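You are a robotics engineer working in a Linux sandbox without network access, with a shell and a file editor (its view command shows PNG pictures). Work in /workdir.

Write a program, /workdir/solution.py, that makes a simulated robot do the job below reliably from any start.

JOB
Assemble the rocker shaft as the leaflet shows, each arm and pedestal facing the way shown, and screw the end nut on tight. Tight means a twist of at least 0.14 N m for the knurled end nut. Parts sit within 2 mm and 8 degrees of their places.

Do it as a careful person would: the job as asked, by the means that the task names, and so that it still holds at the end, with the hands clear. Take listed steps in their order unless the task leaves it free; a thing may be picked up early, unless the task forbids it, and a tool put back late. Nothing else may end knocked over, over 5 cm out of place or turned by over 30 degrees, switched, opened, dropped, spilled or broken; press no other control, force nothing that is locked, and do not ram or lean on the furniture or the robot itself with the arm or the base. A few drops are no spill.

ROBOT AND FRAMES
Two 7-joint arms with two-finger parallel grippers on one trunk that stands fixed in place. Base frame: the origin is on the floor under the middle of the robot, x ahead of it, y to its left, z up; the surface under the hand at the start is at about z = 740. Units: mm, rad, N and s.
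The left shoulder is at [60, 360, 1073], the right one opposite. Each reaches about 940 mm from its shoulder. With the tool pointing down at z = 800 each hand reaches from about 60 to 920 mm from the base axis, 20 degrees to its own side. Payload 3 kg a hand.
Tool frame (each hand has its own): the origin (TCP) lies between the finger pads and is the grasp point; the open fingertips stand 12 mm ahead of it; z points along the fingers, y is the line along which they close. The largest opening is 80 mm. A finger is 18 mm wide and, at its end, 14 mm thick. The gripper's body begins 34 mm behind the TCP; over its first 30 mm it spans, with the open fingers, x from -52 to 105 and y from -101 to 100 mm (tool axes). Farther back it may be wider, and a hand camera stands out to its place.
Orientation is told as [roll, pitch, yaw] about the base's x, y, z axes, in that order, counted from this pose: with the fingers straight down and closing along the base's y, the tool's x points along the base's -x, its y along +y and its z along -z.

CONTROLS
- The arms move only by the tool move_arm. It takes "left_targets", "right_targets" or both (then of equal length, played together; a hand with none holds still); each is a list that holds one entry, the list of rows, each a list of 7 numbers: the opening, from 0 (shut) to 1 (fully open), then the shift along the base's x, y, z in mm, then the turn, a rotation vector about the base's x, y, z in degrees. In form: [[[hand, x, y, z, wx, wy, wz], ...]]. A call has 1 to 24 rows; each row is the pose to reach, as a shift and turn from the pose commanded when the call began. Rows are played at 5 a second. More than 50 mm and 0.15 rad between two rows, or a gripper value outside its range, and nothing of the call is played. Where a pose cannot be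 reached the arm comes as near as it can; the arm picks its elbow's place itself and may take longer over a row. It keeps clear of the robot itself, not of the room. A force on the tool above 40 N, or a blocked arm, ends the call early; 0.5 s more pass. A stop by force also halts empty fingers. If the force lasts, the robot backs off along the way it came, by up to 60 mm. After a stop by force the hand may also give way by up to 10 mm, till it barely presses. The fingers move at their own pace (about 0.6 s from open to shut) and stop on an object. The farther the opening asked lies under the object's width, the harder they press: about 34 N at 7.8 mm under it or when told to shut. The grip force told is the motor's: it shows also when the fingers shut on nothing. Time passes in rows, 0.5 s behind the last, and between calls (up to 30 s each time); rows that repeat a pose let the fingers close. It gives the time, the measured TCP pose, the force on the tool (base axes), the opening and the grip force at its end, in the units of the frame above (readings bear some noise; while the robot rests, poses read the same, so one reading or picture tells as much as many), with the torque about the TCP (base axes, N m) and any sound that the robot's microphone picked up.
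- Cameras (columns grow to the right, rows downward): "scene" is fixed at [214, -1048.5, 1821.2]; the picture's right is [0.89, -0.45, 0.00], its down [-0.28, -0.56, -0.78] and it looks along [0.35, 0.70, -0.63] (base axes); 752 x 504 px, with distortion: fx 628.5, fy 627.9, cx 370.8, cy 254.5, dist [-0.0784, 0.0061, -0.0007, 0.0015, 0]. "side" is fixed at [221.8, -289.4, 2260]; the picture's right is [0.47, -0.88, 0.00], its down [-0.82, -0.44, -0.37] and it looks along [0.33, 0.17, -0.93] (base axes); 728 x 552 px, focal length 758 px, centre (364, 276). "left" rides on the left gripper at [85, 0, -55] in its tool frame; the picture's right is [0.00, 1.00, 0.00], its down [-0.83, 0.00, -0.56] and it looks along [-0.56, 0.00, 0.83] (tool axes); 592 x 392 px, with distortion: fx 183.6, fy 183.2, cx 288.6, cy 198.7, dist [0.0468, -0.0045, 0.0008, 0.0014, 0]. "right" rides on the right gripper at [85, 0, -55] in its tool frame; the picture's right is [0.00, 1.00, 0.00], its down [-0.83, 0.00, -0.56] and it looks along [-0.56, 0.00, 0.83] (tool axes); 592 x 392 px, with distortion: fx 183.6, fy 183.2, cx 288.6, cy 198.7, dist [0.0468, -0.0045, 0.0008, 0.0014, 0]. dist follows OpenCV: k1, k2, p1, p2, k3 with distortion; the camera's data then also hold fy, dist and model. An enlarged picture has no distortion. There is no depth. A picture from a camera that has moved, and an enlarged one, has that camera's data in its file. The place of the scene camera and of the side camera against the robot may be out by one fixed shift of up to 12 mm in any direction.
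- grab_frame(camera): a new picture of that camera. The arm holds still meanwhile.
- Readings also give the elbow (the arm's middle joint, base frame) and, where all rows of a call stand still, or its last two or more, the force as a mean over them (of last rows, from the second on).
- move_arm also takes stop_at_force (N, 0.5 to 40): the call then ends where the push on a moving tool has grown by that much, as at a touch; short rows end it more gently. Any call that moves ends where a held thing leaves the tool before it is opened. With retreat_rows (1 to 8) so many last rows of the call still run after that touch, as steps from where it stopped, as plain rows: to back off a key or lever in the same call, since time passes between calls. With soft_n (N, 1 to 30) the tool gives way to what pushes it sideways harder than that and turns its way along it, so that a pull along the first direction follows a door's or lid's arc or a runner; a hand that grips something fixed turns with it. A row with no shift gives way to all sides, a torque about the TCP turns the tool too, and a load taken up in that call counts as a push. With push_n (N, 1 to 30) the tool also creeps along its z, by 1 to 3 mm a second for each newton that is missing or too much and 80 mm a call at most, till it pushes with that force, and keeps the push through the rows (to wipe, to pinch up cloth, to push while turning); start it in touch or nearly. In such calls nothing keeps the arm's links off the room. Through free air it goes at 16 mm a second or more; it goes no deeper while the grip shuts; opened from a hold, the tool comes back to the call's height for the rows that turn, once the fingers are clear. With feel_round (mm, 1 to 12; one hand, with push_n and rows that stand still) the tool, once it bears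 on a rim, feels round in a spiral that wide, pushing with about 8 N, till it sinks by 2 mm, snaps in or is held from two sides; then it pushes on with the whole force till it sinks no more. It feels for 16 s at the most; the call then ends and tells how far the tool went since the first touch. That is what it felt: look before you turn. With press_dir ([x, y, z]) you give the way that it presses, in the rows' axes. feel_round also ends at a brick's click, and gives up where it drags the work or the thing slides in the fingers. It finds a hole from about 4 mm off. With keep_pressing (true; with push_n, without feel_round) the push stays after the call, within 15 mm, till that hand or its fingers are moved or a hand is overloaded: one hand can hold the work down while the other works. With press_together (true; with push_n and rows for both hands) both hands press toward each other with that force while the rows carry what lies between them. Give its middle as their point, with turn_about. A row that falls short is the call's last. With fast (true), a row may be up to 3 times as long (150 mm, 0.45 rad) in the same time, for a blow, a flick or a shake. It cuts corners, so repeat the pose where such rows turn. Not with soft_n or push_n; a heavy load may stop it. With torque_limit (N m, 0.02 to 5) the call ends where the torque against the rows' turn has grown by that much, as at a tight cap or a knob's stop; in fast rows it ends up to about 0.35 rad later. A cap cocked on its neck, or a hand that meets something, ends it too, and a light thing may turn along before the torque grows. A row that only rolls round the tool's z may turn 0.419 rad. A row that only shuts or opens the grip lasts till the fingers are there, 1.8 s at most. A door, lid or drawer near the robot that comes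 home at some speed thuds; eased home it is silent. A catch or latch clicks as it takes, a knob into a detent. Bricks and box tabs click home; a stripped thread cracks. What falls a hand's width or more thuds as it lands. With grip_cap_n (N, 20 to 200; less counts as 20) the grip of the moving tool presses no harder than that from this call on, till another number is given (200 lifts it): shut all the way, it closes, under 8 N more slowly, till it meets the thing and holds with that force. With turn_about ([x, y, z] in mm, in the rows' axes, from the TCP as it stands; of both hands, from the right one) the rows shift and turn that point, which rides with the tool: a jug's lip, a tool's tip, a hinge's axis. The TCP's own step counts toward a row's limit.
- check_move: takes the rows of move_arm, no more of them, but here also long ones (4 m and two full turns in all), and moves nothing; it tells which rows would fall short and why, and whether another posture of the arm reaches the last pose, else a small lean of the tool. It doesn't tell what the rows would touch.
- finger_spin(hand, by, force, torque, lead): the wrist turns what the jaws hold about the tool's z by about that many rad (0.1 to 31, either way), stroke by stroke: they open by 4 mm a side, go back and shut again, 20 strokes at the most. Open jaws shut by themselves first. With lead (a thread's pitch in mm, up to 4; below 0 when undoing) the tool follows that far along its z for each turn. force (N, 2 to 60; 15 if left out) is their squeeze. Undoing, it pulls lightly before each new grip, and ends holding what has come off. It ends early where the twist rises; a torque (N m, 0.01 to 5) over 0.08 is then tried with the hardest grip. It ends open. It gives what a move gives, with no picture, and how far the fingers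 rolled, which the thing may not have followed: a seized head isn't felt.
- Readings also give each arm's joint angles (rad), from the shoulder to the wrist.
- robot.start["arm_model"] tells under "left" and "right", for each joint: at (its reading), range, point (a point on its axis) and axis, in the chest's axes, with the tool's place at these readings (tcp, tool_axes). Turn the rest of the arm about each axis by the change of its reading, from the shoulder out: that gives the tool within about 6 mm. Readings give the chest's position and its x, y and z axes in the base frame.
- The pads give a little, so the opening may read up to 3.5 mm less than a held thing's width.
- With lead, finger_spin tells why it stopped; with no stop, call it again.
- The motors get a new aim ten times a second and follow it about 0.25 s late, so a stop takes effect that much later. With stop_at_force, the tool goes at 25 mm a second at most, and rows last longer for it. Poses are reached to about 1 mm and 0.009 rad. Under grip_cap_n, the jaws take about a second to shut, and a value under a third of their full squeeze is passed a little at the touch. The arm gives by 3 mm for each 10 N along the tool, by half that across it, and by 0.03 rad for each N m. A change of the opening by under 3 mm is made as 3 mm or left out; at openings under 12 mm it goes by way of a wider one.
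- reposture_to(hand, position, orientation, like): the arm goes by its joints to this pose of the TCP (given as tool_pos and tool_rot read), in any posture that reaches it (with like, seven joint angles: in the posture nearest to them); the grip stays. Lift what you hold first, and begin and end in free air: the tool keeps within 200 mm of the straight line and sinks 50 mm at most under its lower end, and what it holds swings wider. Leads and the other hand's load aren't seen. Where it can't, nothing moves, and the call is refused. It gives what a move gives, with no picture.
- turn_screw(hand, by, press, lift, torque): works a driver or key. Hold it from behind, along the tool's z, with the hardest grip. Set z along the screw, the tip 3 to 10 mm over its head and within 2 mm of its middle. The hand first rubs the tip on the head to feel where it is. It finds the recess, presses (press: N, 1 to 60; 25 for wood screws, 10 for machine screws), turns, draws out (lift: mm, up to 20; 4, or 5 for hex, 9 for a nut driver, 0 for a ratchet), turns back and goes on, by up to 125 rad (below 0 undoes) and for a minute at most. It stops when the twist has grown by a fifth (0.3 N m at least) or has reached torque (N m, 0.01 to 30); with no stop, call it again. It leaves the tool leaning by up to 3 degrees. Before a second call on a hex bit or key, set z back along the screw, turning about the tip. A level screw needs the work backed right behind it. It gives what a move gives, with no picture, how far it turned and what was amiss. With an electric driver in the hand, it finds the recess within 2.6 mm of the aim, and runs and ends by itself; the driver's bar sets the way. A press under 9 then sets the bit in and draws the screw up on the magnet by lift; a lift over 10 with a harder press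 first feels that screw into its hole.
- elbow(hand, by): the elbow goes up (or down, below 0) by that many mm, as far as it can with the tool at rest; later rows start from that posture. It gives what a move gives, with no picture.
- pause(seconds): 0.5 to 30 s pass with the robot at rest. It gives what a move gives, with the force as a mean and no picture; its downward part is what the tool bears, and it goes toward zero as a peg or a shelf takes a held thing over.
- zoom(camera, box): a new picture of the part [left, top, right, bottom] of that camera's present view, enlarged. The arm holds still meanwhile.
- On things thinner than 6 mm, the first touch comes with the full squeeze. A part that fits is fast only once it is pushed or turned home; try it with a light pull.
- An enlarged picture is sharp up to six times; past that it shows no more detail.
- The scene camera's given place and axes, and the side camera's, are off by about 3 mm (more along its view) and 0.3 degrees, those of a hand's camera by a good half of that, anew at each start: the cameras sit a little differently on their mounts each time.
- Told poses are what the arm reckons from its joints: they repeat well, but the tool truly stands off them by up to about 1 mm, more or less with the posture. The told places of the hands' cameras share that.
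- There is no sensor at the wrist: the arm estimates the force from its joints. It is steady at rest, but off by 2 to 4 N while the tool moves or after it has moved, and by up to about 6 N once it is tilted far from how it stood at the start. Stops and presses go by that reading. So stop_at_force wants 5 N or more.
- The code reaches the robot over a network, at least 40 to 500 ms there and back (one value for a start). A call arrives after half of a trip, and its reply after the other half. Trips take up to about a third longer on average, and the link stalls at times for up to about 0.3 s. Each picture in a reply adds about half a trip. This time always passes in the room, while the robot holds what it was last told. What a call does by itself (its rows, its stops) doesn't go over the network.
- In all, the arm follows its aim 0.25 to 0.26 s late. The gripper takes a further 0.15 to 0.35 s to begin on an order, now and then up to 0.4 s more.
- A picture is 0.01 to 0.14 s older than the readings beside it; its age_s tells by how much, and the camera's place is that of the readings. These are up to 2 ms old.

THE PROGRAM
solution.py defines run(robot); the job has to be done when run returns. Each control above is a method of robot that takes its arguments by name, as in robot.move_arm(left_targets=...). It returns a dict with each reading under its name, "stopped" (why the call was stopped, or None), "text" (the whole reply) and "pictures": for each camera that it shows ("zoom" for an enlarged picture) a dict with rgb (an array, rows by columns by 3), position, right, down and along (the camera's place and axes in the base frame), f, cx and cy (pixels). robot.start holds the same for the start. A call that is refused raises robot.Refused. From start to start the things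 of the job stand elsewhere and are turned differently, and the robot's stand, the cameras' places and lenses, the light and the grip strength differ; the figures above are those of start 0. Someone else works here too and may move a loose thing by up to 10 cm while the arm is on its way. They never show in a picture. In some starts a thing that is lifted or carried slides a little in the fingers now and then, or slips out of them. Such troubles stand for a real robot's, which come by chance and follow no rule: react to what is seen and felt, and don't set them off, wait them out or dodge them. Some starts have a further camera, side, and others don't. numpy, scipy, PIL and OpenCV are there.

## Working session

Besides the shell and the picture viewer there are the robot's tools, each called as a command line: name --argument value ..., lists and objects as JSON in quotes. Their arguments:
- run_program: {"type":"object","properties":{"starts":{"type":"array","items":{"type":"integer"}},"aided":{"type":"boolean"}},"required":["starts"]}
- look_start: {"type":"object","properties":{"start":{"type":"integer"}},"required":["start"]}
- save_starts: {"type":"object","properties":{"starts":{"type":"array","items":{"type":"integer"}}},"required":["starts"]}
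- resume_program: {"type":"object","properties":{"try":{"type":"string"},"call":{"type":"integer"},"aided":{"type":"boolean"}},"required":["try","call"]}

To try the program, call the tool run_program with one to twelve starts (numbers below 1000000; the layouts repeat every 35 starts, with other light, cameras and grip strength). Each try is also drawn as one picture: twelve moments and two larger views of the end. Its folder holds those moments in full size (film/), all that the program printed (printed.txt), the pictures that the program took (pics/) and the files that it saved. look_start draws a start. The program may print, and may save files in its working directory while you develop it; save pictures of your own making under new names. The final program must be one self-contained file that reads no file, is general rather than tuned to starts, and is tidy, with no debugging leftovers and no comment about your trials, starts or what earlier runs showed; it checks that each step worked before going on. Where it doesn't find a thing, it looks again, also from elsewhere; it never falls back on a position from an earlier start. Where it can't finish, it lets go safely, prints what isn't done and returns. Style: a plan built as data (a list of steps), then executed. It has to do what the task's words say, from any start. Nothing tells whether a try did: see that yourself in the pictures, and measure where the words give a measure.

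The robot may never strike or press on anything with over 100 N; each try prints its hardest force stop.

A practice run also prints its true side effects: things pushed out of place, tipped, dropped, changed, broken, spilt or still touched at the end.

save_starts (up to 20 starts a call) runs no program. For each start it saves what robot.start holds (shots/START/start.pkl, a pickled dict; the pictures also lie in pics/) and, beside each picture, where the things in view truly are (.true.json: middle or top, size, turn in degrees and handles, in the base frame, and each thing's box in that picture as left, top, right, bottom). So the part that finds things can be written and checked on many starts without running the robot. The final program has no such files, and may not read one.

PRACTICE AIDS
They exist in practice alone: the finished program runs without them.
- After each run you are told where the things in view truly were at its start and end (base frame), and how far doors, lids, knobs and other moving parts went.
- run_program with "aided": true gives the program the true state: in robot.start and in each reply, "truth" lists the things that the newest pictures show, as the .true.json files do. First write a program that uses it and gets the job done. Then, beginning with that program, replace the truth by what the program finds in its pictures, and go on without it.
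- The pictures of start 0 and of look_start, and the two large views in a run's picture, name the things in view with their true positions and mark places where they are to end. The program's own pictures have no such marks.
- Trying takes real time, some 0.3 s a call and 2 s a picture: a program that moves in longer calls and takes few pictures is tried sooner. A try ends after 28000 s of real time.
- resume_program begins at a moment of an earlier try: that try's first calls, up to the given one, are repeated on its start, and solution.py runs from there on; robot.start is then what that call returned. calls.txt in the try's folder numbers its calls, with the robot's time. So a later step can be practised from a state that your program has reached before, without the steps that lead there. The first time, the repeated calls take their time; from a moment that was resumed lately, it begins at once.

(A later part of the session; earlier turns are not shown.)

```bash
cd /workdir; cat src/d_kin.py src/e_plan.py
```

```text
# ---------------------------------------------------------------------------------- kinematics

UPPER_ARM, FOREARM = 326.6, 392.8       # from the shoulder to the elbow, and on to the wrist
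ELBOW_SETS = np.radians([14.63, 12.13])  # how far these two links' own axes point above the elbow
WRIST_LINK, HAND_LINK = 88.0, 207.0     # from the wrist to the tool's axis, and along it to the TCP


class Kinematics:
    """One arm with its elbow at the highest, for many tool poses at once."""

    def __init__(self, model, chest):
        self.shoulder = np.add(model["point"][0], chest)
        self.sense = np.sign(model["axis"][0][2])     # the two arms are mirror images
        self.low, self.high = np.array(model["range"]).T + [[0.08], [-0.08]]
        self.low[3], self.low[5] = 0.6, 0.25

    def solve(self, poses):
        """The joint angles, whether they reach the poses, and the balls that fill the forearm."""
        along = poses[:, :3, 2]
        flange = poses[:, :3, 3] - HAND_LINK * along
        forearm, link = flange - self.shoulder, 0
        for _ in range(10):
            wanted = unit(forearm - dot(forearm, along)[:, None] * along)
            link = unit(link + 1.5 * wanted)
            wrist = flange - WRIST_LINK * link
            reach = wrist - self.shoulder
            span = np.clip(norm(reach), 100, UPPER_ARM + FOREARM)
            slope, outward = np.arccos(reach[:, 2] / norm(reach)), unit(reach * (1, 1, 0))
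            drop = slope + ELBOW_SETS[1] + corner(FOREARM, span, UPPER_ARM)
            forearm = np.sin(drop)[:, None] * outward + np.cos(drop)[:, None] * UP
        rise, side = slope - ELBOW_SETS[0] - corner(UPPER_ARM, span, FOREARM), np.cross(link, along)
        joints = np.transpose([
            self.sense * np.arctan2(reach[:, 1], reach[:, 0]), rise, 0 * rise, drop - rise,
            self.sense * twist(np.cross(UP, outward), side, forearm), np.arccos(dot(forearm, along)),
            self.sense * twist(-link, poses[:, :3, 0], along)])
        joints[:, 6] -= 2 * np.pi * (joints[:, 6] > self.high[6])
        reached = (norm(link - wanted) < 0.02) & np.all((self.low < joints) & (joints < self.high), 1)
        centres = wrist[:, None] + FOREARM_BALLS[:, :3] @ np.stack([-forearm, self.sense * side, link], 1)
        return joints, reached, np.dstack([centres, np.tile(FOREARM_BALLS[:, 3], (len(poses), 1))])

    def strain(self, joints):
        """A cost for being near the end of the reach or of a joint's range."""
        return 8 * np.maximum(0.35 - np.minimum(joints - self.low, self.high - joints), 0).sum(1)

    def angles(self, poses):
        """The tool's yaw, pitch and roll, with the yaw counted the way that the wrist is wound."""
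        offset = poses[:, :3, 3] - 150 * poses[:, :3, 2] - self.shoulder
        bearing = np.degrees(np.arctan2(offset[:, 1], offset[:, 0]))
        angles = Rotation.from_matrix(poses[:, :3, :3] * (-1, 1, -1)).as_euler("ZYX", degrees=True)
        unwound = bearing - self.sense * np.degrees(self.low[6] + self.high[6]) / 2
        angles[:, 0] = unwound + wrapped(angles[:, 0] - unwound)
        return angles

    def line(self, start, end, step):
        """Poses in short steps from one pose to another, turning the way that the wrist allows."""
        ends = np.array([start, end])
        angles = self.angles(ends)
        if norm(difference(start, end)[3:]) < 0.3:
            angles[1, 0] = angles[0, 0] + wrapped(angles[1, 0] - angles[0, 0])
        count = int(max(norm((end - start)[:3, 3]) / step, np.abs(angles[1] - angles[0]).sum() / 6)) + 1
        return shifted(tool_frames(np.linspace(*angles, count + 1)), np.linspace(*ends[:, :3, 3], count + 1))[1:]

    def hand_balls(self, opening):
        """Balls that fill the gripper, in the tool frame."""
        finger = FINGER_BALLS + (0, opening / 2, 0, 0)
        return np.r_[BODY_BALLS * (1, self.sense, 1, 1), finger, finger * (1, -1, 1, 1)]


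def corner(first, second, opposite):
    """A triangle's angle between two of its sides."""
    return np.arccos(np.clip((first ** 2 + second ** 2 - opposite ** 2) / (2 * first * second), -1, 1))


def twist(start, end, axis):
    return np.arctan2(dot(np.cross(start, end), axis), dot(start, end))


# Balls of the forearm: back from the wrist, along the wrist's axis, toward the tool's axis; radius.
FOREARM_BALLS = np.array([
    (0, 0, 0, 54), (0, 40, 0, 57), (0, 82, 0, 56), (40, 88, 0, 46), (80, 88, 0, 42), (120, 80, 0, 44),
    (160, 55, 0, 54), (200, 25, 0, 62), (240, 0, 0, 64), (290, 0, 0, 66), (340, 0, 0, 70), (0, 0, 44, 54)], float)

# Balls of the gripper's body, its camera, the box on its back and the last links, in the tool frame.
BODY_BALLS = np.array(
    [(x, y, -44, 12) for x in (-10, 10) for y in np.linspace(-90, 90, 13)]
    + [(0, y, z, r) for z, r in ((-58, 25), (-80, 28)) for y in np.linspace(-79, 79, 9)]
    + [(0, y, -92, 35) for y in (-25, 0, 25)]
    + [(0, 55, -108, 22), (0, 82, -102, 22), (90, 0, -64, 24), (64, 0, -80, 13), (46, 0, -92, 13)]
    + [(x, y, z, 27) for x in (-14, 14) for y, z in ((-68, -122), (-50, -138))]
    + [(-45, y, z, 9) for y in (-10, 0, 10) for z in (-49, -63, -77)]
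    + [(0, 0, z, 50) for z in (-130, -160, -195, -230, -250)], float)

# Balls of one finger, with y counted outward from its pad.
FINGER_BALLS = np.array(
    [(x, y, z, 2) for x in (-7, 0, 7) for y in (2, 12) for z in (10, 3, -4)]
    + [(x, 10, -13, 7) for x in (-3, 3)] + [(0, 15, -25, 11)], float)


def placed(balls, poses):
    """Balls given in a frame, for each of that frame's poses."""
    centres = balls[:, :3] @ poses[:, :3, :3].transpose(0, 2, 1) + poses[:, None, :3, 3]
    return np.concatenate([centres, np.broadcast_to(balls[:, 3:], centres.shape[:2] + (1,))], 2)


# ------------------------------------------------------------------------------------ planning

SAFE_Z = 995.0      # a TCP this high carries any part over the shaft
ROOMY = 20.0        # more clearance than this counts as the same
TIGHT = 9.0         # with less clearance than this, the arm feels its way
EASY = 9.0          # a way that costs no more than this needs no improving
PITCHES = (0, -9, 10, -18, 20, -26, 30, 42, 54)
STEEP_PITCHES = (-26, -18, 0, 42, 54, 59, 64)
BAYS = ((50, -140, 0), (50, 140, 0))    # beside the stand, where a hand has room


class Room:
    """What the robot has to keep clear of, as boxes with rounded upright edges."""

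    def __init__(self, things):
        self.boxes = []
        for shape, pose in things:
            for solid in shape.solids:
                low, high = solid.min(0), solid.max(0)
                half = (high - low) / 2
                rounding = half[0] if len(solid) > 8 and abs(half[0] - half[1]) < 0.01 else 0.0
                bounds = apply(pose, box(*zip(low, high)))
                self.boxes.append((bounds.min(0), bounds.max(0), pose @ frame(low + half),
                                   half - (rounding, rounding, 0), rounding))
        self.boxes.sort(key=lambda entry: -entry[1][2])

    def clearance(self, balls):
        """For each set of balls, the least distance to a box; far below zero if one is in the table."""
        flat = balls.reshape(-1, 4)
        least = np.where(flat[:, 2] - flat[:, 3] < TABLE, -ROOMY, ROOMY)
        x, y, z, radius = flat.T
        spans = np.array([x - radius, x + radius, y - radius, y + radius, z - radius])
        index = np.arange(len(flat))
        for low, high, pose, half, rounding in self.boxes:
            kept = spans[4] < high[2] + ROOMY
            if kept.sum() < 0.7 * len(kept):
                spans, index = spans[:, kept], index[kept]
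            near = index[(spans[0] < high[0] + ROOMY) & (spans[1] > low[0] - ROOMY) & (spans[4] < high[2] + ROOMY)
                         & (spans[2] < high[1] + ROOMY) & (spans[3] > low[1] - ROOMY)]
            beyond = np.maximum(np.abs((flat[near, :3] - pose[:3, 3]) @ pose[:3, :3]) - half, 0)
            level = np.maximum(np.hypot(beyond[:, 0], beyond[:, 1]) - rounding, 0)
            least[near] = np.minimum(least[near], np.hypot(level, beyond[:, 2]) - radius[near])
        return least.reshape(balls.shape[:-1]).min(-1)

    def check(self, arm, poses, opening, load=None):
        """The clearance at each tool pose, far below zero out of reach, and the arm's strain there."""
        joints, reached, forearm = arm.solve(poses)
        clearance = np.where(reached, self.clearance(forearm), -99.0)
        balls = arm.hand_balls(opening) if load is None else np.r_[arm.hand_balls(opening), load]
        open_question = clearance > -8
        clearance[open_question] = np.minimum(clearance[open_question],
                                              self.clearance(placed(balls, poses[open_question])))
        return clearance, arm.strain(joints)

    def cost(self, arm, poses, opening):
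        """How awkward it is to come straight down to each pose; infinite where it can't be done."""
        clearance, strain = self.check(arm, poses, opening)
        possible = (clearance > 1) & arm.solve(raised(poses, SAFE_Z))[1]
        return np.where(possible, 12 / np.maximum(clearance, 1) + strain, np.inf)

    def shows(self, cameras, point):
        """Whether each hand camera has a free view of a point on the table, ahead of the fingers."""
        eyes, shares = cameras[:, :3, 3], np.linspace(0, 1, 25)[:, None]
        ray = point + 12 * UP + shares * (eyes - point - 12 * UP)[:, None]
        cone = np.dstack([ray, np.minimum(18 * (1 - shares), ray[..., 2:] - TABLE - 27)])
        x, y, z = np.einsum("ni,nij->jn", point - eyes, cameras[:, :3, :3])
        return (self.clearance(cone) > 0) & (np.abs(x) < 0.9 * z) & (-0.75 * z < y) & (y < 0.15 * z)

    def route(self, arm, start, goal, opening, load=None, shaft=None):
        """Tool poses that go up and across until they are over the goal; or None.

        A load stays as low as is clear, and for the shaft it rises only when it is near.
        """
        is_short = gap(start, goal) < 40 and norm(difference(start, goal)[3:]) < 0.3
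        heights = (0, 800, 860) * bool(is_short or load is not None) + (SAFE_Z, 1040, 1090)
        ways = [[raised(start, z), raised(goal, z)] for z in heights]
        if shaft is not None:
            sides = unit((start - shaft)[:3, 3] * (1, 1, 0)), np.array([-1, 0, 0])
            feet = [shifted(goal, 130 * side - (0, 0, goal[2, 3])) for side in sides]
            ways = [[raised(start, z), raised(foot, z), raised(foot, goal[2, 3] + 10), shifted(goal, 10 * UP)]
                    for z in (800, 860) for foot in feet if gap(start, shaft) > 150] + ways[3:]
        ends = np.array([start, goal])
        level = shifted(tool_frames(arm.angles(ends) * (1, 0, 0)), ends[:, :3, 3])
        middle = (540, ends[:, 1, 3].mean(), 1070)
        ways += [raised([start, *level, goal], z) for z in (860, SAFE_Z)]
        ways += [raised([start, *shifted(turns, middle - ends[:, :3, 3]), goal], 1070) for turns in (ends, level)]
        for stops in ways:
            across = np.concatenate([arm.line(*ends, 15) for ends in zip(stops, stops[1:])])
            if self.check(arm, np.array([stops[0], *across]), opening, load)[0].min() > TIGHT:
                step = 40 if load is None else 25
                return np.concatenate([arm.line(*ends, step) for ends in zip([start, *stops], stops)])
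        return None


def load_balls(shape, pose):
    """Small balls that mark out a shape."""
    points = np.vstack([solid[::max(1, len(solid) // 12)] for solid in shape.solids])
    return np.c_[apply(pose, points), np.full(len(points), 1)]


def cheapest(ways):
    return min(filter(None, ways), key=lambda way: way.cost, default=None)


@dataclass
class Lookout:
    """A place from which a hand can look at something."""

    cost: float
    hand: "Hand"
    pose: np.ndarray


def lookout(room, hand, point, heights):
    """The best place from which a hand can look at a point on the table; or None."""
    yaw, ahead, z = grid(range(-180, 180, 30), (0, 60, 120, 180, 250), heights).T
    poses = tool_frames(np.c_[yaw, 0 * yaw, 0 * yaw])
    poses[:, :3, 3] = point + (ahead[:, None] - 85) * poses[:, :3, 0]
    poses[:, 2, 3] = z
    cameras = poses @ hand.mount
    costs = 4 * room.cost(hand.arm, poses, hand.opening) + np.abs(yaw) / 60 + hand.effort(poses)
    costs += norm(cameras[:, :3, 3] - point) / 60 + 3 * np.abs(ahead / (z - TABLE) - 0.4)
    costs[~room.shows(cameras, point)] = np.inf
    return Lookout(costs.min(), hand, poses[costs.argmin()]) if np.isfinite(costs.min()) else None


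@dataclass
class Grasp:
    """A way to take a part, and where it is to be let go."""

    cost: float
    hand: "Hand"
    part: Part
    pose: np.ndarray        # the tool's pose at the grasp
    opening: float          # the jaws' opening on the way down
    width: float            # the part's width between the pads
    held: np.ndarray        # the part's pose in the tool frame, once the pads have squared it
    target: np.ndarray = None


def grasps(room, hand, part, pitches=PITCHES, rough=False):
    """The ways in which a hand can take a part, the best first. A rough grasp may turn or tilt it."""
    kind = part.kind
    rolls = np.array([0, -0.5, 0.5, -1, 1] if rough and not part.is_thin() else [0]) * kind.roll
    number, pitch, roll = grid(range(len(kind.grips)), (0,) if part.is_thin() else pitches, rolls).T
    turn, x, width, skew = np.array(kind.grips, float)[np.int32(number)].T
    closing = tool_frames(np.c_[turn, 0 * x, 0 * x])[:, :3, 1] @ part.pose[:3, :3].T
    yaw = np.degrees(np.arctan2(-closing[:, 0], closing[:, 1])) + skew
    poses = tool_frames(np.c_[yaw, pitch, roll])
    poses = shifted(poses, apply(part.pose, np.c_[x, 0 * x, 0 * x + kind.height / 2]) - kind.hold * poses[:, :3, 2])
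    floor = kind.bottom(part.pose) - kind.perch * part.is_perched()
    poses = raised(poses, floor + 3 - (poses[:, 2, :3] @ box((-9, 9), (-33, 33), (12,)).T).min(1))
    usable = np.abs(closing[:, 2]) < (0.35 if kind.shape is PEDESTAL else 0.15)
    usable &= np.abs(skew) <= (0 if lean(part.pose) > 20 else 90 if rough else 18 if kind.shape is ARM else 9)
    costs, openings = np.full(len(poses), np.inf), width + 16
    for size, spare in itertools.product(set(width), (16, 8)):
        chosen = np.flatnonzero(usable & (width == size))
        cost = room.cost(hand.arm, poses[chosen], size + spare) + (16 - spare) / 4
        openings[chosen[cost < costs[chosen]]] = size + spare
        costs[chosen] = np.minimum(cost, costs[chosen])
    costs += np.abs(pitch) / 8 + np.abs(roll) / 4 + np.abs(skew) / 9 + width / 20 + hand.effort(poses)
    for i in np.argsort(costs)[:np.isfinite(costs).sum()]:
        held = inverse(tool_frame(poses[i, :3, 3], yaw[i], pitch[i])) @ part.pose
        yield Grasp(costs[i], hand, part, poses[i], openings[i], width[i], held)


def transfer(room, ways, targets, bias):
    """The best of these grasps that can bring the part to one of the targets, which each add a cost."""
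    best = None
    for grasp in ways:
        if best and best.cost < grasp.cost + 1.5:
            break
        drops, arm = targets @ inverse(grasp.held), grasp.hand.arm
        costs = room.cost(arm, drops, grasp.width + 4) + np.abs(arm.angles(drops)[:, 0]) / 150 + bias
        if np.isfinite(costs.min()):
            best = cheapest([best, replace(grasp, cost=grasp.cost + costs.min(), target=targets[costs.argmin()])])
    return best


def tumble(room, hand, part, places):
    """The best grasp that sets an upset part down on its feet, or a nut on its side on the way there."""
    kind, best = part.kind, None
    turns = tool_frames(grid(range(-180, 180, 30), range(-52, 87, 6), (0,)))
    for grasp in grasps(room, hand, part, STEEP_PITCHES):
        if best and best.cost < grasp.cost + 3:
            break
        poses = turns @ grasp.held
        tilts = kind.upset(poses)
        halfway = (kind.shape is NUT and tilt(part.pose) > 150) & (np.abs(tilts - 90) < 12)
        chosen = np.flatnonzero(halfway | (tilts < kind.steady))
        if len(chosen):
            rests = np.array([kind.resting(pose) for pose in poses[chosen]])
            targets = np.concatenate([shifted(rests, place + lift * UP) for place in places for lift in (0, 3)])
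            bias = (np.where(halfway, np.abs(tilts - 90), tilts) / 8 + 4 * np.abs(turns[:, 0, 2]))[chosen]
            best = cheapest([best, transfer(room, [grasp], targets, np.resize(np.r_[bias, bias + 1.5], len(targets)))])
    return best


@dataclass
class Slide:
    """A way to slide a part over the table under one fingertip."""

    cost: float
    hand: "Hand"
    part: Part
    pose: np.ndarray        # the tool's pose at the touch
    shift: np.ndarray
    opening: float = OPEN


def free_runs(room, part):
    """Straight runs, as rows of shifts, along which a part can slide without a bump."""
    marks = load_balls(part.kind.shape, part.pose)
    marks[:, 2] = part.kind.bottom(part.pose) + 3
    least = min(2.0, room.clearance(marks) - 0.1)
    for angle in np.radians(range(0, 360, 20)):
        shifts = np.outer(np.arange(12, 150, 12), (np.cos(angle), np.sin(angle), 0, 0))
        yield shifts[:np.cumprod(room.clearance(marks + shifts[:, None]) > least).sum(), :3]


def slides(room, hand, part, runs):
    """For each place along these runs to which a hand can slide a part, the best way to do so."""
    angles = grid(range(-180, 180, 9), range(-30, 61, 9), range(-48, 49, 9))
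    turns = tool_frames(angles)
    corners = box((-9, 9), (-54, -40, 40, 54), (12,)) @ turns[:, :3, :3].transpose(0, 2, 1)
    weights = np.exp(corners[..., 2].min(1, keepdims=True) - corners[..., 2])[..., None]
    tips = (weights * corners).sum(1) / weights.sum(1)
    poses = np.concatenate([shifted(turns, spot - 2 * UP - tips) for spot in part.spots()])
    starts, awkward = room.check(hand.arm, poses, OPEN)
    awkward += np.resize(np.abs(angles[:, 1:]).sum(1) / 30, len(poses)) + 3 * (np.arange(len(poses)) >= len(turns))
    starts[~hand.arm.solve(raised(poses, SAFE_Z))[1]] = -99
    chosen = np.argsort(awkward - starts)[:min(400, np.sum(starts > -5))]
    for shifts in runs:
        alive, least = chosen, starts[chosen]
        for shift in shifts:
            least = np.minimum(least, room.check(hand.arm, shifted(poses[alive], shift), OPEN)[0])
            alive, least = alive[least > -5], least[least > -5]
            if not len(alive):
                break
            costs = 90 / (least + 8) + awkward[alive]
            yield Slide(costs.min(), hand, part, poses[alive[costs.argmin()]], shift)


def best_slide(room, hands, part, stand):
    """The slide after which a part is easiest to take, else the one that brings it most into the open."""
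    def shade(shift):
        return norm((part.pose[:3, 3] + shift - apply(stand, BAYS))[:, :2]).min()

    def trouble(slide):
        there = Part(part.kind, shifted(part.pose, slide.shift))
        grasp = cheapest(next(grasps(room, hand, there, rough=True), None) for hand in hands)
        return min(grasp.cost, 25) if grasp else 25 + shade(slide.shift) / 5

    options = [slide for hand in hands for slide in slides(room, hand, part, free_runs(room, part))]
    options.sort(key=lambda slide: slide.cost + shade(slide.shift) / 6)
    judged = []
    for slide in options:
        if len(judged) < 24 and all(norm(slide.shift - other.shift) > 18 for other in judged):
            judged.append(replace(slide, cost=slide.cost / 2 + trouble(slide)))
    return cheapest(judged)


def push_over(room, hands, part):
    """The best slide that tips an arm from its edge onto its lower face; or None."""
    run = np.outer((14, 28), unit(-part.pose[:3, 2] * (1, 1, 0)))
    return cheapest(slide for hand in hands for slide in slides(room, hand, part, [run]) if norm(slide.shift) > 20)
```

```bash
cd /workdir; cat src/f_hand.py src/g_job.py
```

```text
# --------------------------------------------------------------------------------------- hands

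class Trouble(Exception):
    """Something went wrong that a fresh look may mend."""


class Slip(Trouble):
    """A part fell from the fingers over a place on the table."""

    def __init__(self, text, place):
        super().__init__(text)
        self.place = place


class Hand:
    """One arm with its gripper and its camera."""

    def __init__(self, robot, name):
        self.robot, self.name = robot, name
        self.arm = Kinematics(robot.start["arm_model"][name], robot.start["chest position"])
        self.picture = robot.start["pictures"][name]
        self.mount = np.eye(4)
        self.mount[:3] = np.transpose([(0, 1, 0), (-0.8272, 0, -0.5619), (-0.5619, 0, 0.8272), (85, 0, -55)])
        self.side = np.sign(self.arm.shoulder[1])
        self.rest = tool_frame((400, 520 * self.side, 1100))
        self.opening = OPEN
        self.load = None        # the part that it holds, posed in the tool frame
        self.table_tone = 0.0   # how the table looks to its camera
        self.read(robot.start)

    def read(self, reply):
        name = self.name
        self.pose = tool_frame(reply[f"{name}_tool_pos"], *np.degrees(reply[f"{name}_tool_rot"])[::-1])
        self.width = reply[f"{name}_gripper_width"]
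        self.joints = np.array(reply[f"{name}_joint angles"])

    def is_resting(self):
        return gap(self.pose, self.rest) < 20

    def effort(self, poses):
        """A cost for fetching this hand, for turning it and for reaching across the body."""
        turn = np.abs(self.arm.angles(poses)[:, 0] - self.arm.angles(self.pose[None])[0, 0])
        return 0.7 * self.is_resting() + turn / 200 + np.maximum(-self.side * poses[:, 1, 3] - 100, 0) / 50

    def call(self, control, **arguments):
        """Uses a control of the robot and tells why it stopped early, if it did."""
        try:
            reply = getattr(self.robot, control)(**arguments)
        except self.robot.Refused as refusal:
            raise Trouble(f"{control} was refused: {refusal}") from refusal
        self.read(reply)
        if self.load and (self.width < 5 or "left the tool" in (reply["stopped"] or "")):
            name, self.load = self.load.kind.name, None
            raise Slip(f"the {name} slipped from the fingers", np.r_[self.pose[:2, 3], TABLE])
        return reply["stopped"]

    def play(self, poses, **options):
        """Goes through the poses and tells why it stopped early, if it did."""
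        for first in range(0, len(poses), 20):
            batch = np.array([*poses[first:first + 20]])
            batch = batch[[*range(len(batch)), -1]]
            turns = Rotation.from_matrix(batch[:, :3, :3] @ self.pose[:3, :3].T).as_rotvec(degrees=True)
            rows = np.c_[np.full(len(batch), self.opening / OPEN), (batch - self.pose)[:, :3, 3], turns]
            stopped = self.call("move_arm", **{f"{self.name}_targets": [rows.tolist()]}, **options)
            miss = difference(self.pose, batch[-1])
            if stopped or norm(miss[:3]) > 6 or norm(miss[3:]) > 0.04:
                return stopped or "it fell short"
        return None

    def follow(self, poses, **options):
        """Goes through poses that lie in free air."""
        stopped = self.play(poses, **options)
        if stopped:
            raise Trouble(f"the {self.name} arm did not get there: {stopped}")

    def go(self, pose, step=40):
        self.follow(self.arm.line(self.pose, pose, step))

    def feel(self, pose, force=10):
        """Goes slowly to a pose, or until it meets something; tells why it stopped early, if it did."""
        return self.play(self.arm.line(self.pose, pose, 4), stop_at_force=force)

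    def jaws(self, opening):
        self.opening = min(opening, OPEN)
        self.play([self.pose] * 3)

    def lift_elbow(self):
        """Brings the arm back to the posture that the plans reckon with, if it has strayed from it."""
        joints, reached, _ = self.arm.solve(self.pose[None])
        if reached[0] and np.abs(joints[0] - self.joints).max() > 0.15:
            orientation = np.radians(wrapped(self.arm.angles(self.pose[None])[0, ::-1]))
            self.call("reposture_to", hand=self.name, position=self.pose[:3, 3].tolist(),
                      orientation=orientation.tolist(), like=joints[0].tolist())

    def zoom(self, window):
        """An enlarged picture and its lens."""
        picture = self.robot.zoom(camera=self.name, box=[int(edge) for edge in window])["pictures"]["zoom"]
        return picture["rgb"], lens_of(picture)

    def window(self, points):
        """The part of the camera's picture that shows the points, as its two corners; or None."""
        local = apply(inverse(self.pose @ self.mount), points)
        local = local[local[:, 2] > 0.4 * norm(local)]
        if not len(local):
            return None
        pixels = cv2.projectPoints(local, np.zeros(3), np.zeros(3), lens_of(self.picture),
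                                   np.array(self.picture["dist"]))[0][:, 0]
        size = self.picture["rgb"].shape[1::-1]
        low, high = np.clip([pixels.min(0) - 4, pixels.max(0) + 4], 0, size)
        return (low, high) if (high - low).min() > 16 else None

    def masked(self, view):
        view.hide(gripper(self.width), self.pose, 4)
        view.tone -= self.table_tone
        return view

    def close_up(self, points):
        """A view of the points."""
        window = self.window(points)
        if window is None:
            raise Trouble(f"the {self.name} camera does not face the work")
        rgb, lens = self.zoom(np.ravel(window))
        return self.masked(View(rgb, self.pose @ self.mount, lens))

    def overlook(self, area, scale):
        """A view straight down on an area (near, far, right, left), joined from enlarged pictures."""
        camera = self.pose @ self.mount
        points = box(np.linspace(*area[:2], 30), np.linspace(*area[2:], 30), (TABLE,))
        window = self.window(points)
        if window is None:
            raise Trouble(f"the {self.name} camera does not face the table")
        enlarge = min(4.5, scale * norm(points.mean(0) - camera[:3, 3]) / self.picture["f"])
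        counts = np.int32(np.ceil(enlarge * (window[1] - window[0]) / self.picture["rgb"].shape[1::-1]))
        size = (window[1] - window[0] - 6) / counts
        tiles = [self.zoom([*(window[0] + size * cell), *(window[0] + size * cell + size + 6)])
                 for cell in np.ndindex(*counts)]
        return self.masked(from_above(tiles, camera, area, scale))

    def learn_table(self, view):
        """Takes the table's tone from a view that shows mostly table."""
        tone = np.median(view.tone[view.clear], axis=0)
        self.table_tone += tone
        view.tone -= tone
        level_out(view)

    def calibrate(self):
        """Finds the camera's true place on the gripper from its view of the open jaws."""
        rgb, lens = self.zoom((165, 190, 415, 355))
        view = View(rgb, self.mount, lens)
        view.tone = np.minimum(view.tone, np.percentile(view.tone, 3) + 0.6)
        jaws, _ = best_of(fit([view], PADS, frame(depth * self.mount[:3, 2]), (2, 2, 2, 0, 0, 0))
                          for depth in range(-10, 11, 2))
        jaws, share = fit([view], PADS, jaws, (1, 1, 1, 0, 0, 0))
        if share > 0.8:
            self.mount = shifted(self.mount, -jaws[:3, 3])


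def lens_of(picture):
    return np.array([[picture["f"], 0, picture["cx"]], [0, picture["f"], picture["cy"]], [0, 0, 1]])

# ----------------------------------------------------------------------------------------- job

WORKTOP = (280, 1100, -620, 620)
VANTAGES = ((520, 240, 1120), (470, 150, 1170), (580, 330, 1120))    # of the left hand; the right one mirrors them


def around(point, reach):
    return point[0] - reach, point[0] + reach, point[1] - reach, point[1] + reach


class Job:
    """What is known of the table, and the things that the robot does there."""

    def __init__(self, robot, names):
        self.hands = [Hand(robot, name) for name in HANDS]
        self.wanted = [KINDS[name] for name in names]
        self.vantages = itertools.cycle(VANTAGES)
        self.stand = None
        self.cards, self.pegs = [], []
        self.loose, self.stack = [], []
        self.fresh = []         # the parts that the last close look showed
        self.touched = None     # the part that was handled last
        self.disturbed = set()  # the kinds of which a part may have been upset
        self.clues = []         # places where a part went astray
        self.near_shaft = False  # whether the next part may be on the shaft already

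    # --- knowing where things are

    def fixtures(self):
        return [(TOWER, self.stand), (BOLTS, self.stand), *self.cards,
                *((part.kind.shape, part.pose) for part in self.stack)]

    def room(self, without=None, extras=()):
        return Room([(PLATE, self.stand), *self.fixtures(), *extras, *((PEG, pose) for pose in self.pegs),
                     *((part.kind.shape, part.pose) for part in self.loose if part is not without)])

    def known(self, kind):
        return [part for part in self.loose if part.kind is kind]

    def knows_all(self):
        needed = self.wanted[len(self.stack):]
        return all(len(self.known(kind)) >= needed.count(kind) for kind in needed)

    def note(self, view, keep=lambda part: True):
        """Takes in what a view from above shows of the loose parts, and gives those that it shows."""
        for shape, pose in self.fixtures():
            view.hide(shape, pose, 3 * view.table_scale())
        level_out(view)
        found, bare = find_parts(view, self.stand, self.disturbed)
        found = [part for part in found if keep(part)]

        def is_gone(part):
            middle = apply(part.pose, circle(9, part.kind.height / 2))
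            return (sample(bare, view.project(middle)[None]).mean() > 0.7
                    or any(norm(part.place() - new.place()) < 21 for new in found))

        self.loose = [part for part in self.loose if not is_gone(part)] + found
        for part in filter(Part.is_perched, found):
            self.pegs = [peg for peg in self.pegs if gap(peg, part.pose) > 35] + [part.pose]
        return found

    def look_over(self, point):
        """Looks at the table round a point from high up, wherever a hand can get a view of it."""
        room = self.room()
        spots = point + np.array([(0, 0, 0), (-70, 0, 0), (0, -90, 0), (0, 90, 0)])
        views = (cheapest(lookout(room, hand, spot, (1000, 1050)) for hand in self.hands) for spot in spots)
        place = next(filter(None, views), None)
        if place:
            self.travel(place.hand, place.pose)
            self.note(place.hand.overlook(around(point, 220), 1.6),
                      lambda part: np.abs(part.place() - point).max() < 175)

    def search(self, is_found):
        """Looks over the table from place after place until what is missing has been found."""
        near = list(apply(self.stand, ((110, -60, 0), (110, 60, 0), (30, -150, 0), (30, 150, 0))))
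        wide = list(grid((560, 380, 780), (0, -250, 250, -480, 480), (TABLE,)))
        clues, self.clues = self.clues, []
        places = sorted(near + wide, key=lambda place: norm(place - clues[-1])) if clues else near + wide
        for point in clues + places:
            if not is_found():
                self.look_over(point)

    def look_before(self, way):
        """Looks closely at a part, if it can be done from over the place where the hand will touch it."""
        hand, point, room = way.hand, way.part.place(), self.room()
        hand.opening = way.opening
        poses = np.array([shifted(way.pose, lift * UP) for lift in (60, 90, 130, 180, 240)])
        good = room.shows(poses @ hand.mount, point) & (room.check(hand.arm, poses, way.opening)[0] > TIGHT)
        place = Lookout(0, hand, poses[good][0]) if good.any() else lookout(room, hand, point, (880, 940, 1000))
        place = place or cheapest(lookout(room, other, point, (940, 1000, 1050)) for other in self.hands)
        self.fresh = []
        if place:
            self.travel(place.hand, place.pose)
            self.fresh = self.note(place.hand.overlook(around(point, 100), 2.5),
                                   lambda part: norm(part.place() - point) < 55)
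        self.loose = [part for part in self.loose if part is not way.part]
        if not any(part.kind is way.part.kind for part in self.fresh):
            self.look_over(point)

    def stand_view(self, hand, yaw=0):
        """A view of the whole shaft from before it."""
        self.travel(hand, self.stand @ frame(yaw=yaw) @ tool_frame((-75, 0, SAFE_Z - TABLE)))
        return hand.close_up(apply(self.stand, box((-45, 45), (-65, 65), (20, TIP + 20))))

    def height_on_shaft(self, kind):
        """How far above its seat a part of this kind sits on the shaft; None if there is none."""
        hand = min(self.hands, key=lambda hand: gap(hand.pose, self.stand))
        heights, shares = heights_on_shaft(self.stand_view(hand), kind, self.stand, self.seat())
        self.shares = shares
        return 0 if shares[0] > 0.5 else None

    # --- moving about

    def travel(self, hand, goal, to_shaft=False):
        """Brings a hand to a pose by a clear route, with the other hand out of the way."""
        for other in self.hands:
            if other is not hand and goal is not hand.rest and not other.is_resting():
                self.travel(other, other.rest)
        room = self.room()
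        load = hand.load and load_balls(hand.load.kind.shape, hand.load.pose)
        opening = max(hand.opening, hand.width)
        route = room.route(hand.arm, hand.pose, goal, opening, load, self.stand if to_shaft else None)
        if route is None:
            raise Trouble(f"the {hand.name} hand has no clear route")
        for leg in (route, hand.arm.line(route[-1], goal, 30)):
            tight = room.check(hand.arm, leg, opening, load)[0] < TIGHT
            for poses in np.split(np.arange(len(leg)), np.flatnonzero(np.diff(tight)) + 1):
                hand.follow(leg[poses], **({"stop_at_force": 15} if tight[poses[0]] else {}))
            if leg is route and not hand.load and hand.pose[2, 3] > SAFE_Z - 5:
                hand.lift_elbow()

    # --- choosing what to do

    def seat(self):
        """The height of the next seat on the shaft."""
        return FIRST_SEAT + sum(part.kind.height for part in self.stack)

    def to_shaft(self, room, part):
        """The best grasp that brings a part straight to the shaft; or None."""
        if not part.is_upright():
            return None
        is_nut = part.kind.shape is NUT
        heights = [TIP] if is_nut else [z for z in (168, 172, 175, 178) if z > self.seat() + 1] or [self.seat() + 5]
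        yaw, z = grid((0,) if part.kind.facing else range(0, 360, 30), heights).T
        targets = np.array([self.stand @ frame((0, 0, height), turn) for turn, height in zip(yaw, z)])
        return cheapest(transfer(room, grasps(room, hand, part, (0,) if is_nut else PITCHES), targets,
                                 (z - z.min()) / 5) for hand in self.hands)

    def free_places(self, part):
        """Places on the open table before the stand where a part can be set down."""
        middle = apply(self.stand, (-190, 0, 0))
        points = grid(range(420, int(middle[0]) + 70, 20), range(-400, 401, 20), (TABLE,))
        taken = np.array([other.pose for other in self.loose if other is not part] + self.pegs + [self.stand])
        crowding = np.maximum(110 - norm((points[:, None] - taken[:, :3, 3])[..., :2]).min(1), 0)
        costs = crowding / 5 + norm(points - middle) / 200
        return np.unique([points[np.argmin(costs + np.maximum(side * points[:, 1], 0) / 50)] for side in (-1, 0, 1)], axis=0)

    def spare_poses(self, part):
        """Poses at the free places, in which the part lies as it does now."""
        rest = part.kind.resting(part.pose)
        return np.array([frame(place, yaw) @ rest for place in self.free_places(part) for yaw in range(0, 360, 30)])

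    def aside(self, room, part):
        """The best grasp that brings a part out to the open table and, if it can, onto its feet; or None."""
        targets, bias = self.spare_poses(part), 0
        if not part.is_upright():
            righting = cheapest(tumble(room, hand, part, self.free_places(part)) for hand in self.hands)
            if righting:
                return righting
            bias = 8 * np.abs(targets[:, 0, 1 if part.kind.shape is ARM else 2])
        return cheapest(transfer(room, grasps(room, hand, part, rough=True), targets, bias) for hand in self.hands)

    def remedy(self, stuck):
        """The best next thing to do about parts that are hard to take; or None."""
        room = self.room()
        tip = cheapest(push_over(self.room(part), self.hands, part) for part in stuck if part.is_on_edge())
        lift = tip or cheapest(self.aside(room, part) for part in stuck)
        if lift and (lift.cost < EASY + 3 or not lift.part.is_upright()):
            return lift
        neighbours = [part for part in self.loose if part not in stuck and not part.is_perched()
                      and part.pose[0, 3] > self.stand[0, 3] - 30 and min(gap(part.pose, it.pose) for it in stuck) < 130]
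        return (cheapest(self.aside(room, part) for part in neighbours)
                or cheapest([lift and replace(lift, cost=lift.cost + 2),
                             *(best_slide(self.room(part), self.hands, part, self.stand)
                               for part in stuck if len(part.spots()))]))

    def confirmed(self, choose):
        """The way that choose() gives once its part has just been seen from close by."""
        self.fresh = []
        for _ in range(8):
            way = choose()
            if way is None or way.part in self.fresh:
                return way
            self.look_before(way)
        raise Trouble("the part is not where it was seen")

    # --- handling

    def take(self, grasp):
        hand, part = grasp.hand, grasp.part
        hand.opening = grasp.opening
        self.travel(hand, shifted(grasp.pose, 30 * UP))
        self.touched = part
        stopped = hand.feel(shifted(grasp.pose, -6 * part.is_thin() * UP), 8 if part.is_thin() else 10)
        if stopped and hand.pose[2, 3] > grasp.pose[2, 3] - part.is_thin():
            raise Trouble(f"the fingers met something on their way to the {part.kind.name}")
        held = shifted(grasp.held, (hand.pose - grasp.pose)[2, 3] * part.is_thin() * UP)
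        hand.jaws(0)
        if abs(hand.width + 1 - grasp.width) > 4:
            hand.jaws(grasp.opening)
            raise Trouble(f"the jaws did not shut on the {part.kind.name}")
        self.loose.remove(part)
        hand.load = Part(part.kind, held)
        hand.follow(hand.arm.line(hand.pose, shifted(grasp.pose, 30 * UP), 5), stop_at_force=15)

    def look_at_load(self, hand):
        """Finds how the part truly sits in the fingers."""
        shape = hand.load.kind.shape.moved(hand.load.pose)
        view = hand.close_up(apply(hand.pose, np.vstack([shape.corners(frame(shift)) for shift in box(*[(-6, 6)] * 3)])))
        pose, share = fit([view], shape, hand.pose, (1.5, 0.3, 1.5, 1, 4, 3))
        if share > 0.4:
            hand.load.pose = inverse(hand.pose) @ pose @ hand.load.pose

    def let_go(self, hand):
        hand.load = None
        hand.jaws(hand.width + 6)

    def set_down(self, hand, target):
        kind, drop = hand.load.kind, target @ inverse(hand.load.pose)
        self.travel(hand, shifted(drop, 25 * UP))
        hand.feel(shifted(drop, -1.5 * UP), 7)
        if hand.pose[2, 3] > drop[2, 3] + 8:
            raise Trouble(f"the {kind.name} did not reach the table")
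        self.let_go(hand)
        hand.jaws(hand.width + 12)
        self.touched = Part(kind, target)
        self.loose.append(self.touched)
        hand.go(shifted(hand.pose, 40 * UP), 10)
        if not self.touched.is_upright():
            self.look_over(self.touched.place())

    def slide(self, way):
        hand = way.hand
        hand.opening = way.opening
        self.travel(hand, shifted(way.pose, 15 * UP))
        self.touched = way.part
        touched = hand.feel(shifted(way.pose, -5 * UP), 7)
        if hand.pose[2, 3] > way.pose[2, 3] + 7:
            raise Trouble(f"the hand met something on its way to the {way.part.kind.name}")
        start = shifted(hand.pose, -1.5 * bool(touched) * UP)
        hand.play([start, *hand.arm.line(start, shifted(start, way.shift), 4)],
                  stop_at_force=28 if way.part.is_on_edge() else 16)
        way.part.pose = shifted(way.part.pose, (hand.pose - start)[:3, 3] * (1, 1, 0))
        hand.feel(shifted(hand.pose, 15 * UP), 15)

    def carry_out(self, way):
        if isinstance(way, Slide):
            self.slide(way)
        else:
            self.take(way)
            self.set_down(way.hand, way.target)

    def pick_up(self, kind):
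        """Takes a part of this kind so that it can go on the shaft, first making room if need be."""
        def choose():
            self.search(self.knows_all if self.clues else lambda: self.known(kind))
            if not self.known(kind):
                self.disturbed.add(kind)
                raise Trouble(f"no {kind.name} is to be seen")
            room = self.room()
            direct = cheapest(self.to_shaft(room, part) for part in self.known(kind))
            if direct and (direct.cost < EASY + 6 or direct.part.is_perched() or patience == 0):
                return direct
            return self.remedy([part for part in self.known(kind) if not part.is_perched()]) or direct

        for patience in range(6, -1, -1):
            way = self.confirmed(choose)
            if way is None:
                break
            if isinstance(way, Grasp) and gap(way.target, self.stand) < 1:
                self.take(way)
                return way
            self.carry_out(way)
        raise Trouble(f"the {kind.name} lies where no hand can take it")

    def lower_on_shaft(self, hand, target, enough):
        """Lowers the held part over the shaft, at least until its lower end is at that height."""
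        def height():
            return (hand.pose @ hand.load.pose)[2, 3] - TABLE

        above = self.stand @ frame((0, 0, TIP + 10), heading(inverse(self.stand) @ target))
        self.near_shaft = True
        self.travel(hand, above @ inverse(hand.load.pose), to_shaft=True)
        for _ in range(3):
            self.look_at_load(hand)
            hand.go(above @ inverse(hand.load.pose), 5)
            for turn in (0, 3, -3, 6, -6):
                if turn:
                    hand.feel(shifted(hand.pose, 2 * UP))
                    hand.feel(raised(target, TABLE + height()) @ frame(yaw=turn) @ inverse(hand.load.pose))
                stopped = hand.feel(target @ frame(yaw=turn) @ inverse(hand.load.pose))
                if not (stopped and hand.load.kind.facing and target[2, 3] - TABLE + 1.5 < height() < enough):
                    break
            if height() < enough:
                return
            hand.go(raised(hand.pose, hand.pose[2, 3] + TIP + 10 - height()), 5)
        raise Trouble(f"the {hand.load.kind.name} does not go on the shaft")

    def add_to_stack(self, kind):
        self.stack.append(Part(kind, self.stand @ frame((0, 0, self.seat()))))
        self.near_shaft, self.touched, self.clues = False, None, []

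    # --- the steps of the plan

    def survey(self):
        """Finds the stand, the cards and the parts."""
        vantage, views = next(self.vantages), []
        for hand in self.hands:
            hand.opening = OPEN
            hand.go(tool_frame(np.multiply(vantage, (1, hand.side, 1))))
        for hand in self.hands:
            hand.calibrate()
            views.append(hand.overlook(WORKTOP, 1.2))
            hand.learn_table(views[-1])
        self.stand = find_stand(views)
        if self.stand is None:
            raise Trouble("the stand is not to be seen")
        for view in views:
            view.hide(TOWER, self.stand, 3)
        poses = [find_card(views, card, self.stand) for card in CARDS]
        self.cards = [(card.bulk(), pose) for card, pose in zip(CARDS, poses) if pose is not None]
        for view in views:
            self.note(view)
        views = [self.stand_view(hand, -35 * hand.side) for hand in self.hands]
        self.stand, _ = fit(views, STAND, self.stand, (3, 3, 0, 0, 0, 1))
        self.search(self.knows_all)

    def make_room(self):
        """Brings out the parts that lie too close behind the stand, while the shaft is still bare."""
        def choose():
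            if self.clues:
                self.search(self.knows_all)
            room = self.room(extras=[(ARM, self.stand @ frame((0, 0, z))) for z in (37, 125)])
            behind = [part for part in self.loose if part.pose[0, 3] > self.stand[0, 3] + 30 and not part.is_perched()]
            ways = [self.to_shaft(room, part) for part in behind]
            stuck = [part for part, way in zip(behind, ways) if way is None or way.cost > EASY + 3]
            return self.remedy(stuck) if stuck else None

        for _ in range(15):
            way = self.confirmed(choose)
            if way is None:
                return
            self.carry_out(way)

    def thread(self, name):
        """Puts a part over the shaft and lets it slide down to its seat."""
        kind = KINDS[name]
        height = self.height_on_shaft(kind) if self.near_shaft else None
        if height is None:
            self.near_shaft = False
            grasp = self.pick_up(kind)
            hand = grasp.hand
            self.lower_on_shaft(hand, grasp.target, max(SHOULDER - 3, self.seat() + 8))
            self.let_go(hand)
            hand.go(raised(hand.pose, SAFE_Z - 20), 15)
            height = self.height_on_shaft(kind)
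        self.add_to_stack(kind)

    def screw_on(self, name):
        """Sets the nut on the shaft's end and turns it until it is tight."""
        kind = KINDS[name]
        grasp = self.pick_up(kind)
        hand = grasp.hand
        self.lower_on_shaft(hand, shifted(grasp.target, -12 * UP), TIP - 3)
        held, hand.load = hand.load.pose, None
        for _ in range(6):
            stopped = hand.call("finger_spin", hand=hand.name, by=25, force=15, torque=0.24, lead=1.5)
            if stopped:
                break
        print("nut at", (hand.pose @ held)[2, 3])
        hand.opening = hand.width
        hand.go(raised(hand.pose, SAFE_Z - 20), 15)
        self.height_on_shaft(kind)
        self.add_to_stack(kind)

    def withdraw(self):
        for hand in self.hands:
            self.travel(hand, hand.rest)

    def recover(self, trouble):
        """After a mishap: lifts the hands clear, sets down what they hold and notes what is in doubt."""
        if self.touched:
            self.disturbed.add(self.touched.kind)
        if isinstance(trouble, Slip):
            self.clues.append(trouble.place)
        for hand in self.hands:
            if hand.pose[2, 3] < SAFE_Z - 10:
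                hand.feel(shifted(hand.pose, 15 * UP), 20)
                hand.play(hand.arm.line(hand.pose, raised(hand.pose, SAFE_Z), 20), stop_at_force=20)
        for hand in self.hands:
            if hand.load:
                targets = self.spare_poses(Part(hand.load.kind, self.touched.pose))
                drops = targets @ inverse(hand.load.pose)
                costs = self.room().cost(hand.arm, raised(drops, TABLE + 15), hand.width + 18) + hand.effort(drops)
                self.set_down(hand, targets[costs.argmin()])


# ---------------------------------------------------------------------------------------- plan

STACK = ["washer", "red arm", "pedestal", "blue arm", "washer", "spring",
         "washer", "blue arm", "pedestal", "red arm", "washer"]
PLAN = [
    (Job.survey,),
    (Job.make_room,),
    *((Job.thread, name) for name in STACK),
    (Job.screw_on, "end nut"),
    (Job.withdraw,)]
ATTEMPTS = 6


def attempt(job, action, *arguments):
    """Tries a step until it has worked, mending what went wrong in between; tells whether it did."""
    trouble = None
    for _ in range(ATTEMPTS):
        try:
            if trouble:
                job.recover(trouble)
            action(job, *arguments)
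            return True
        except Trouble as error:
            print(action.__name__, *arguments, "-", error)
            trouble = error
    return False


def run(robot):
    job = Job(robot, STACK + ["end nut"])
    for number, step in enumerate(PLAN):
        if not attempt(job, *step):
            attempt(job, Job.recover, None)
            if job.stand is not None:
                attempt(job, Job.withdraw)
            print("Not done:", ", ".join(" ".join([action.__name__, *names]) for action, *names in PLAN[number:]))
            return
    print("Done: the rocker shaft is assembled and its nut is tight.")
```

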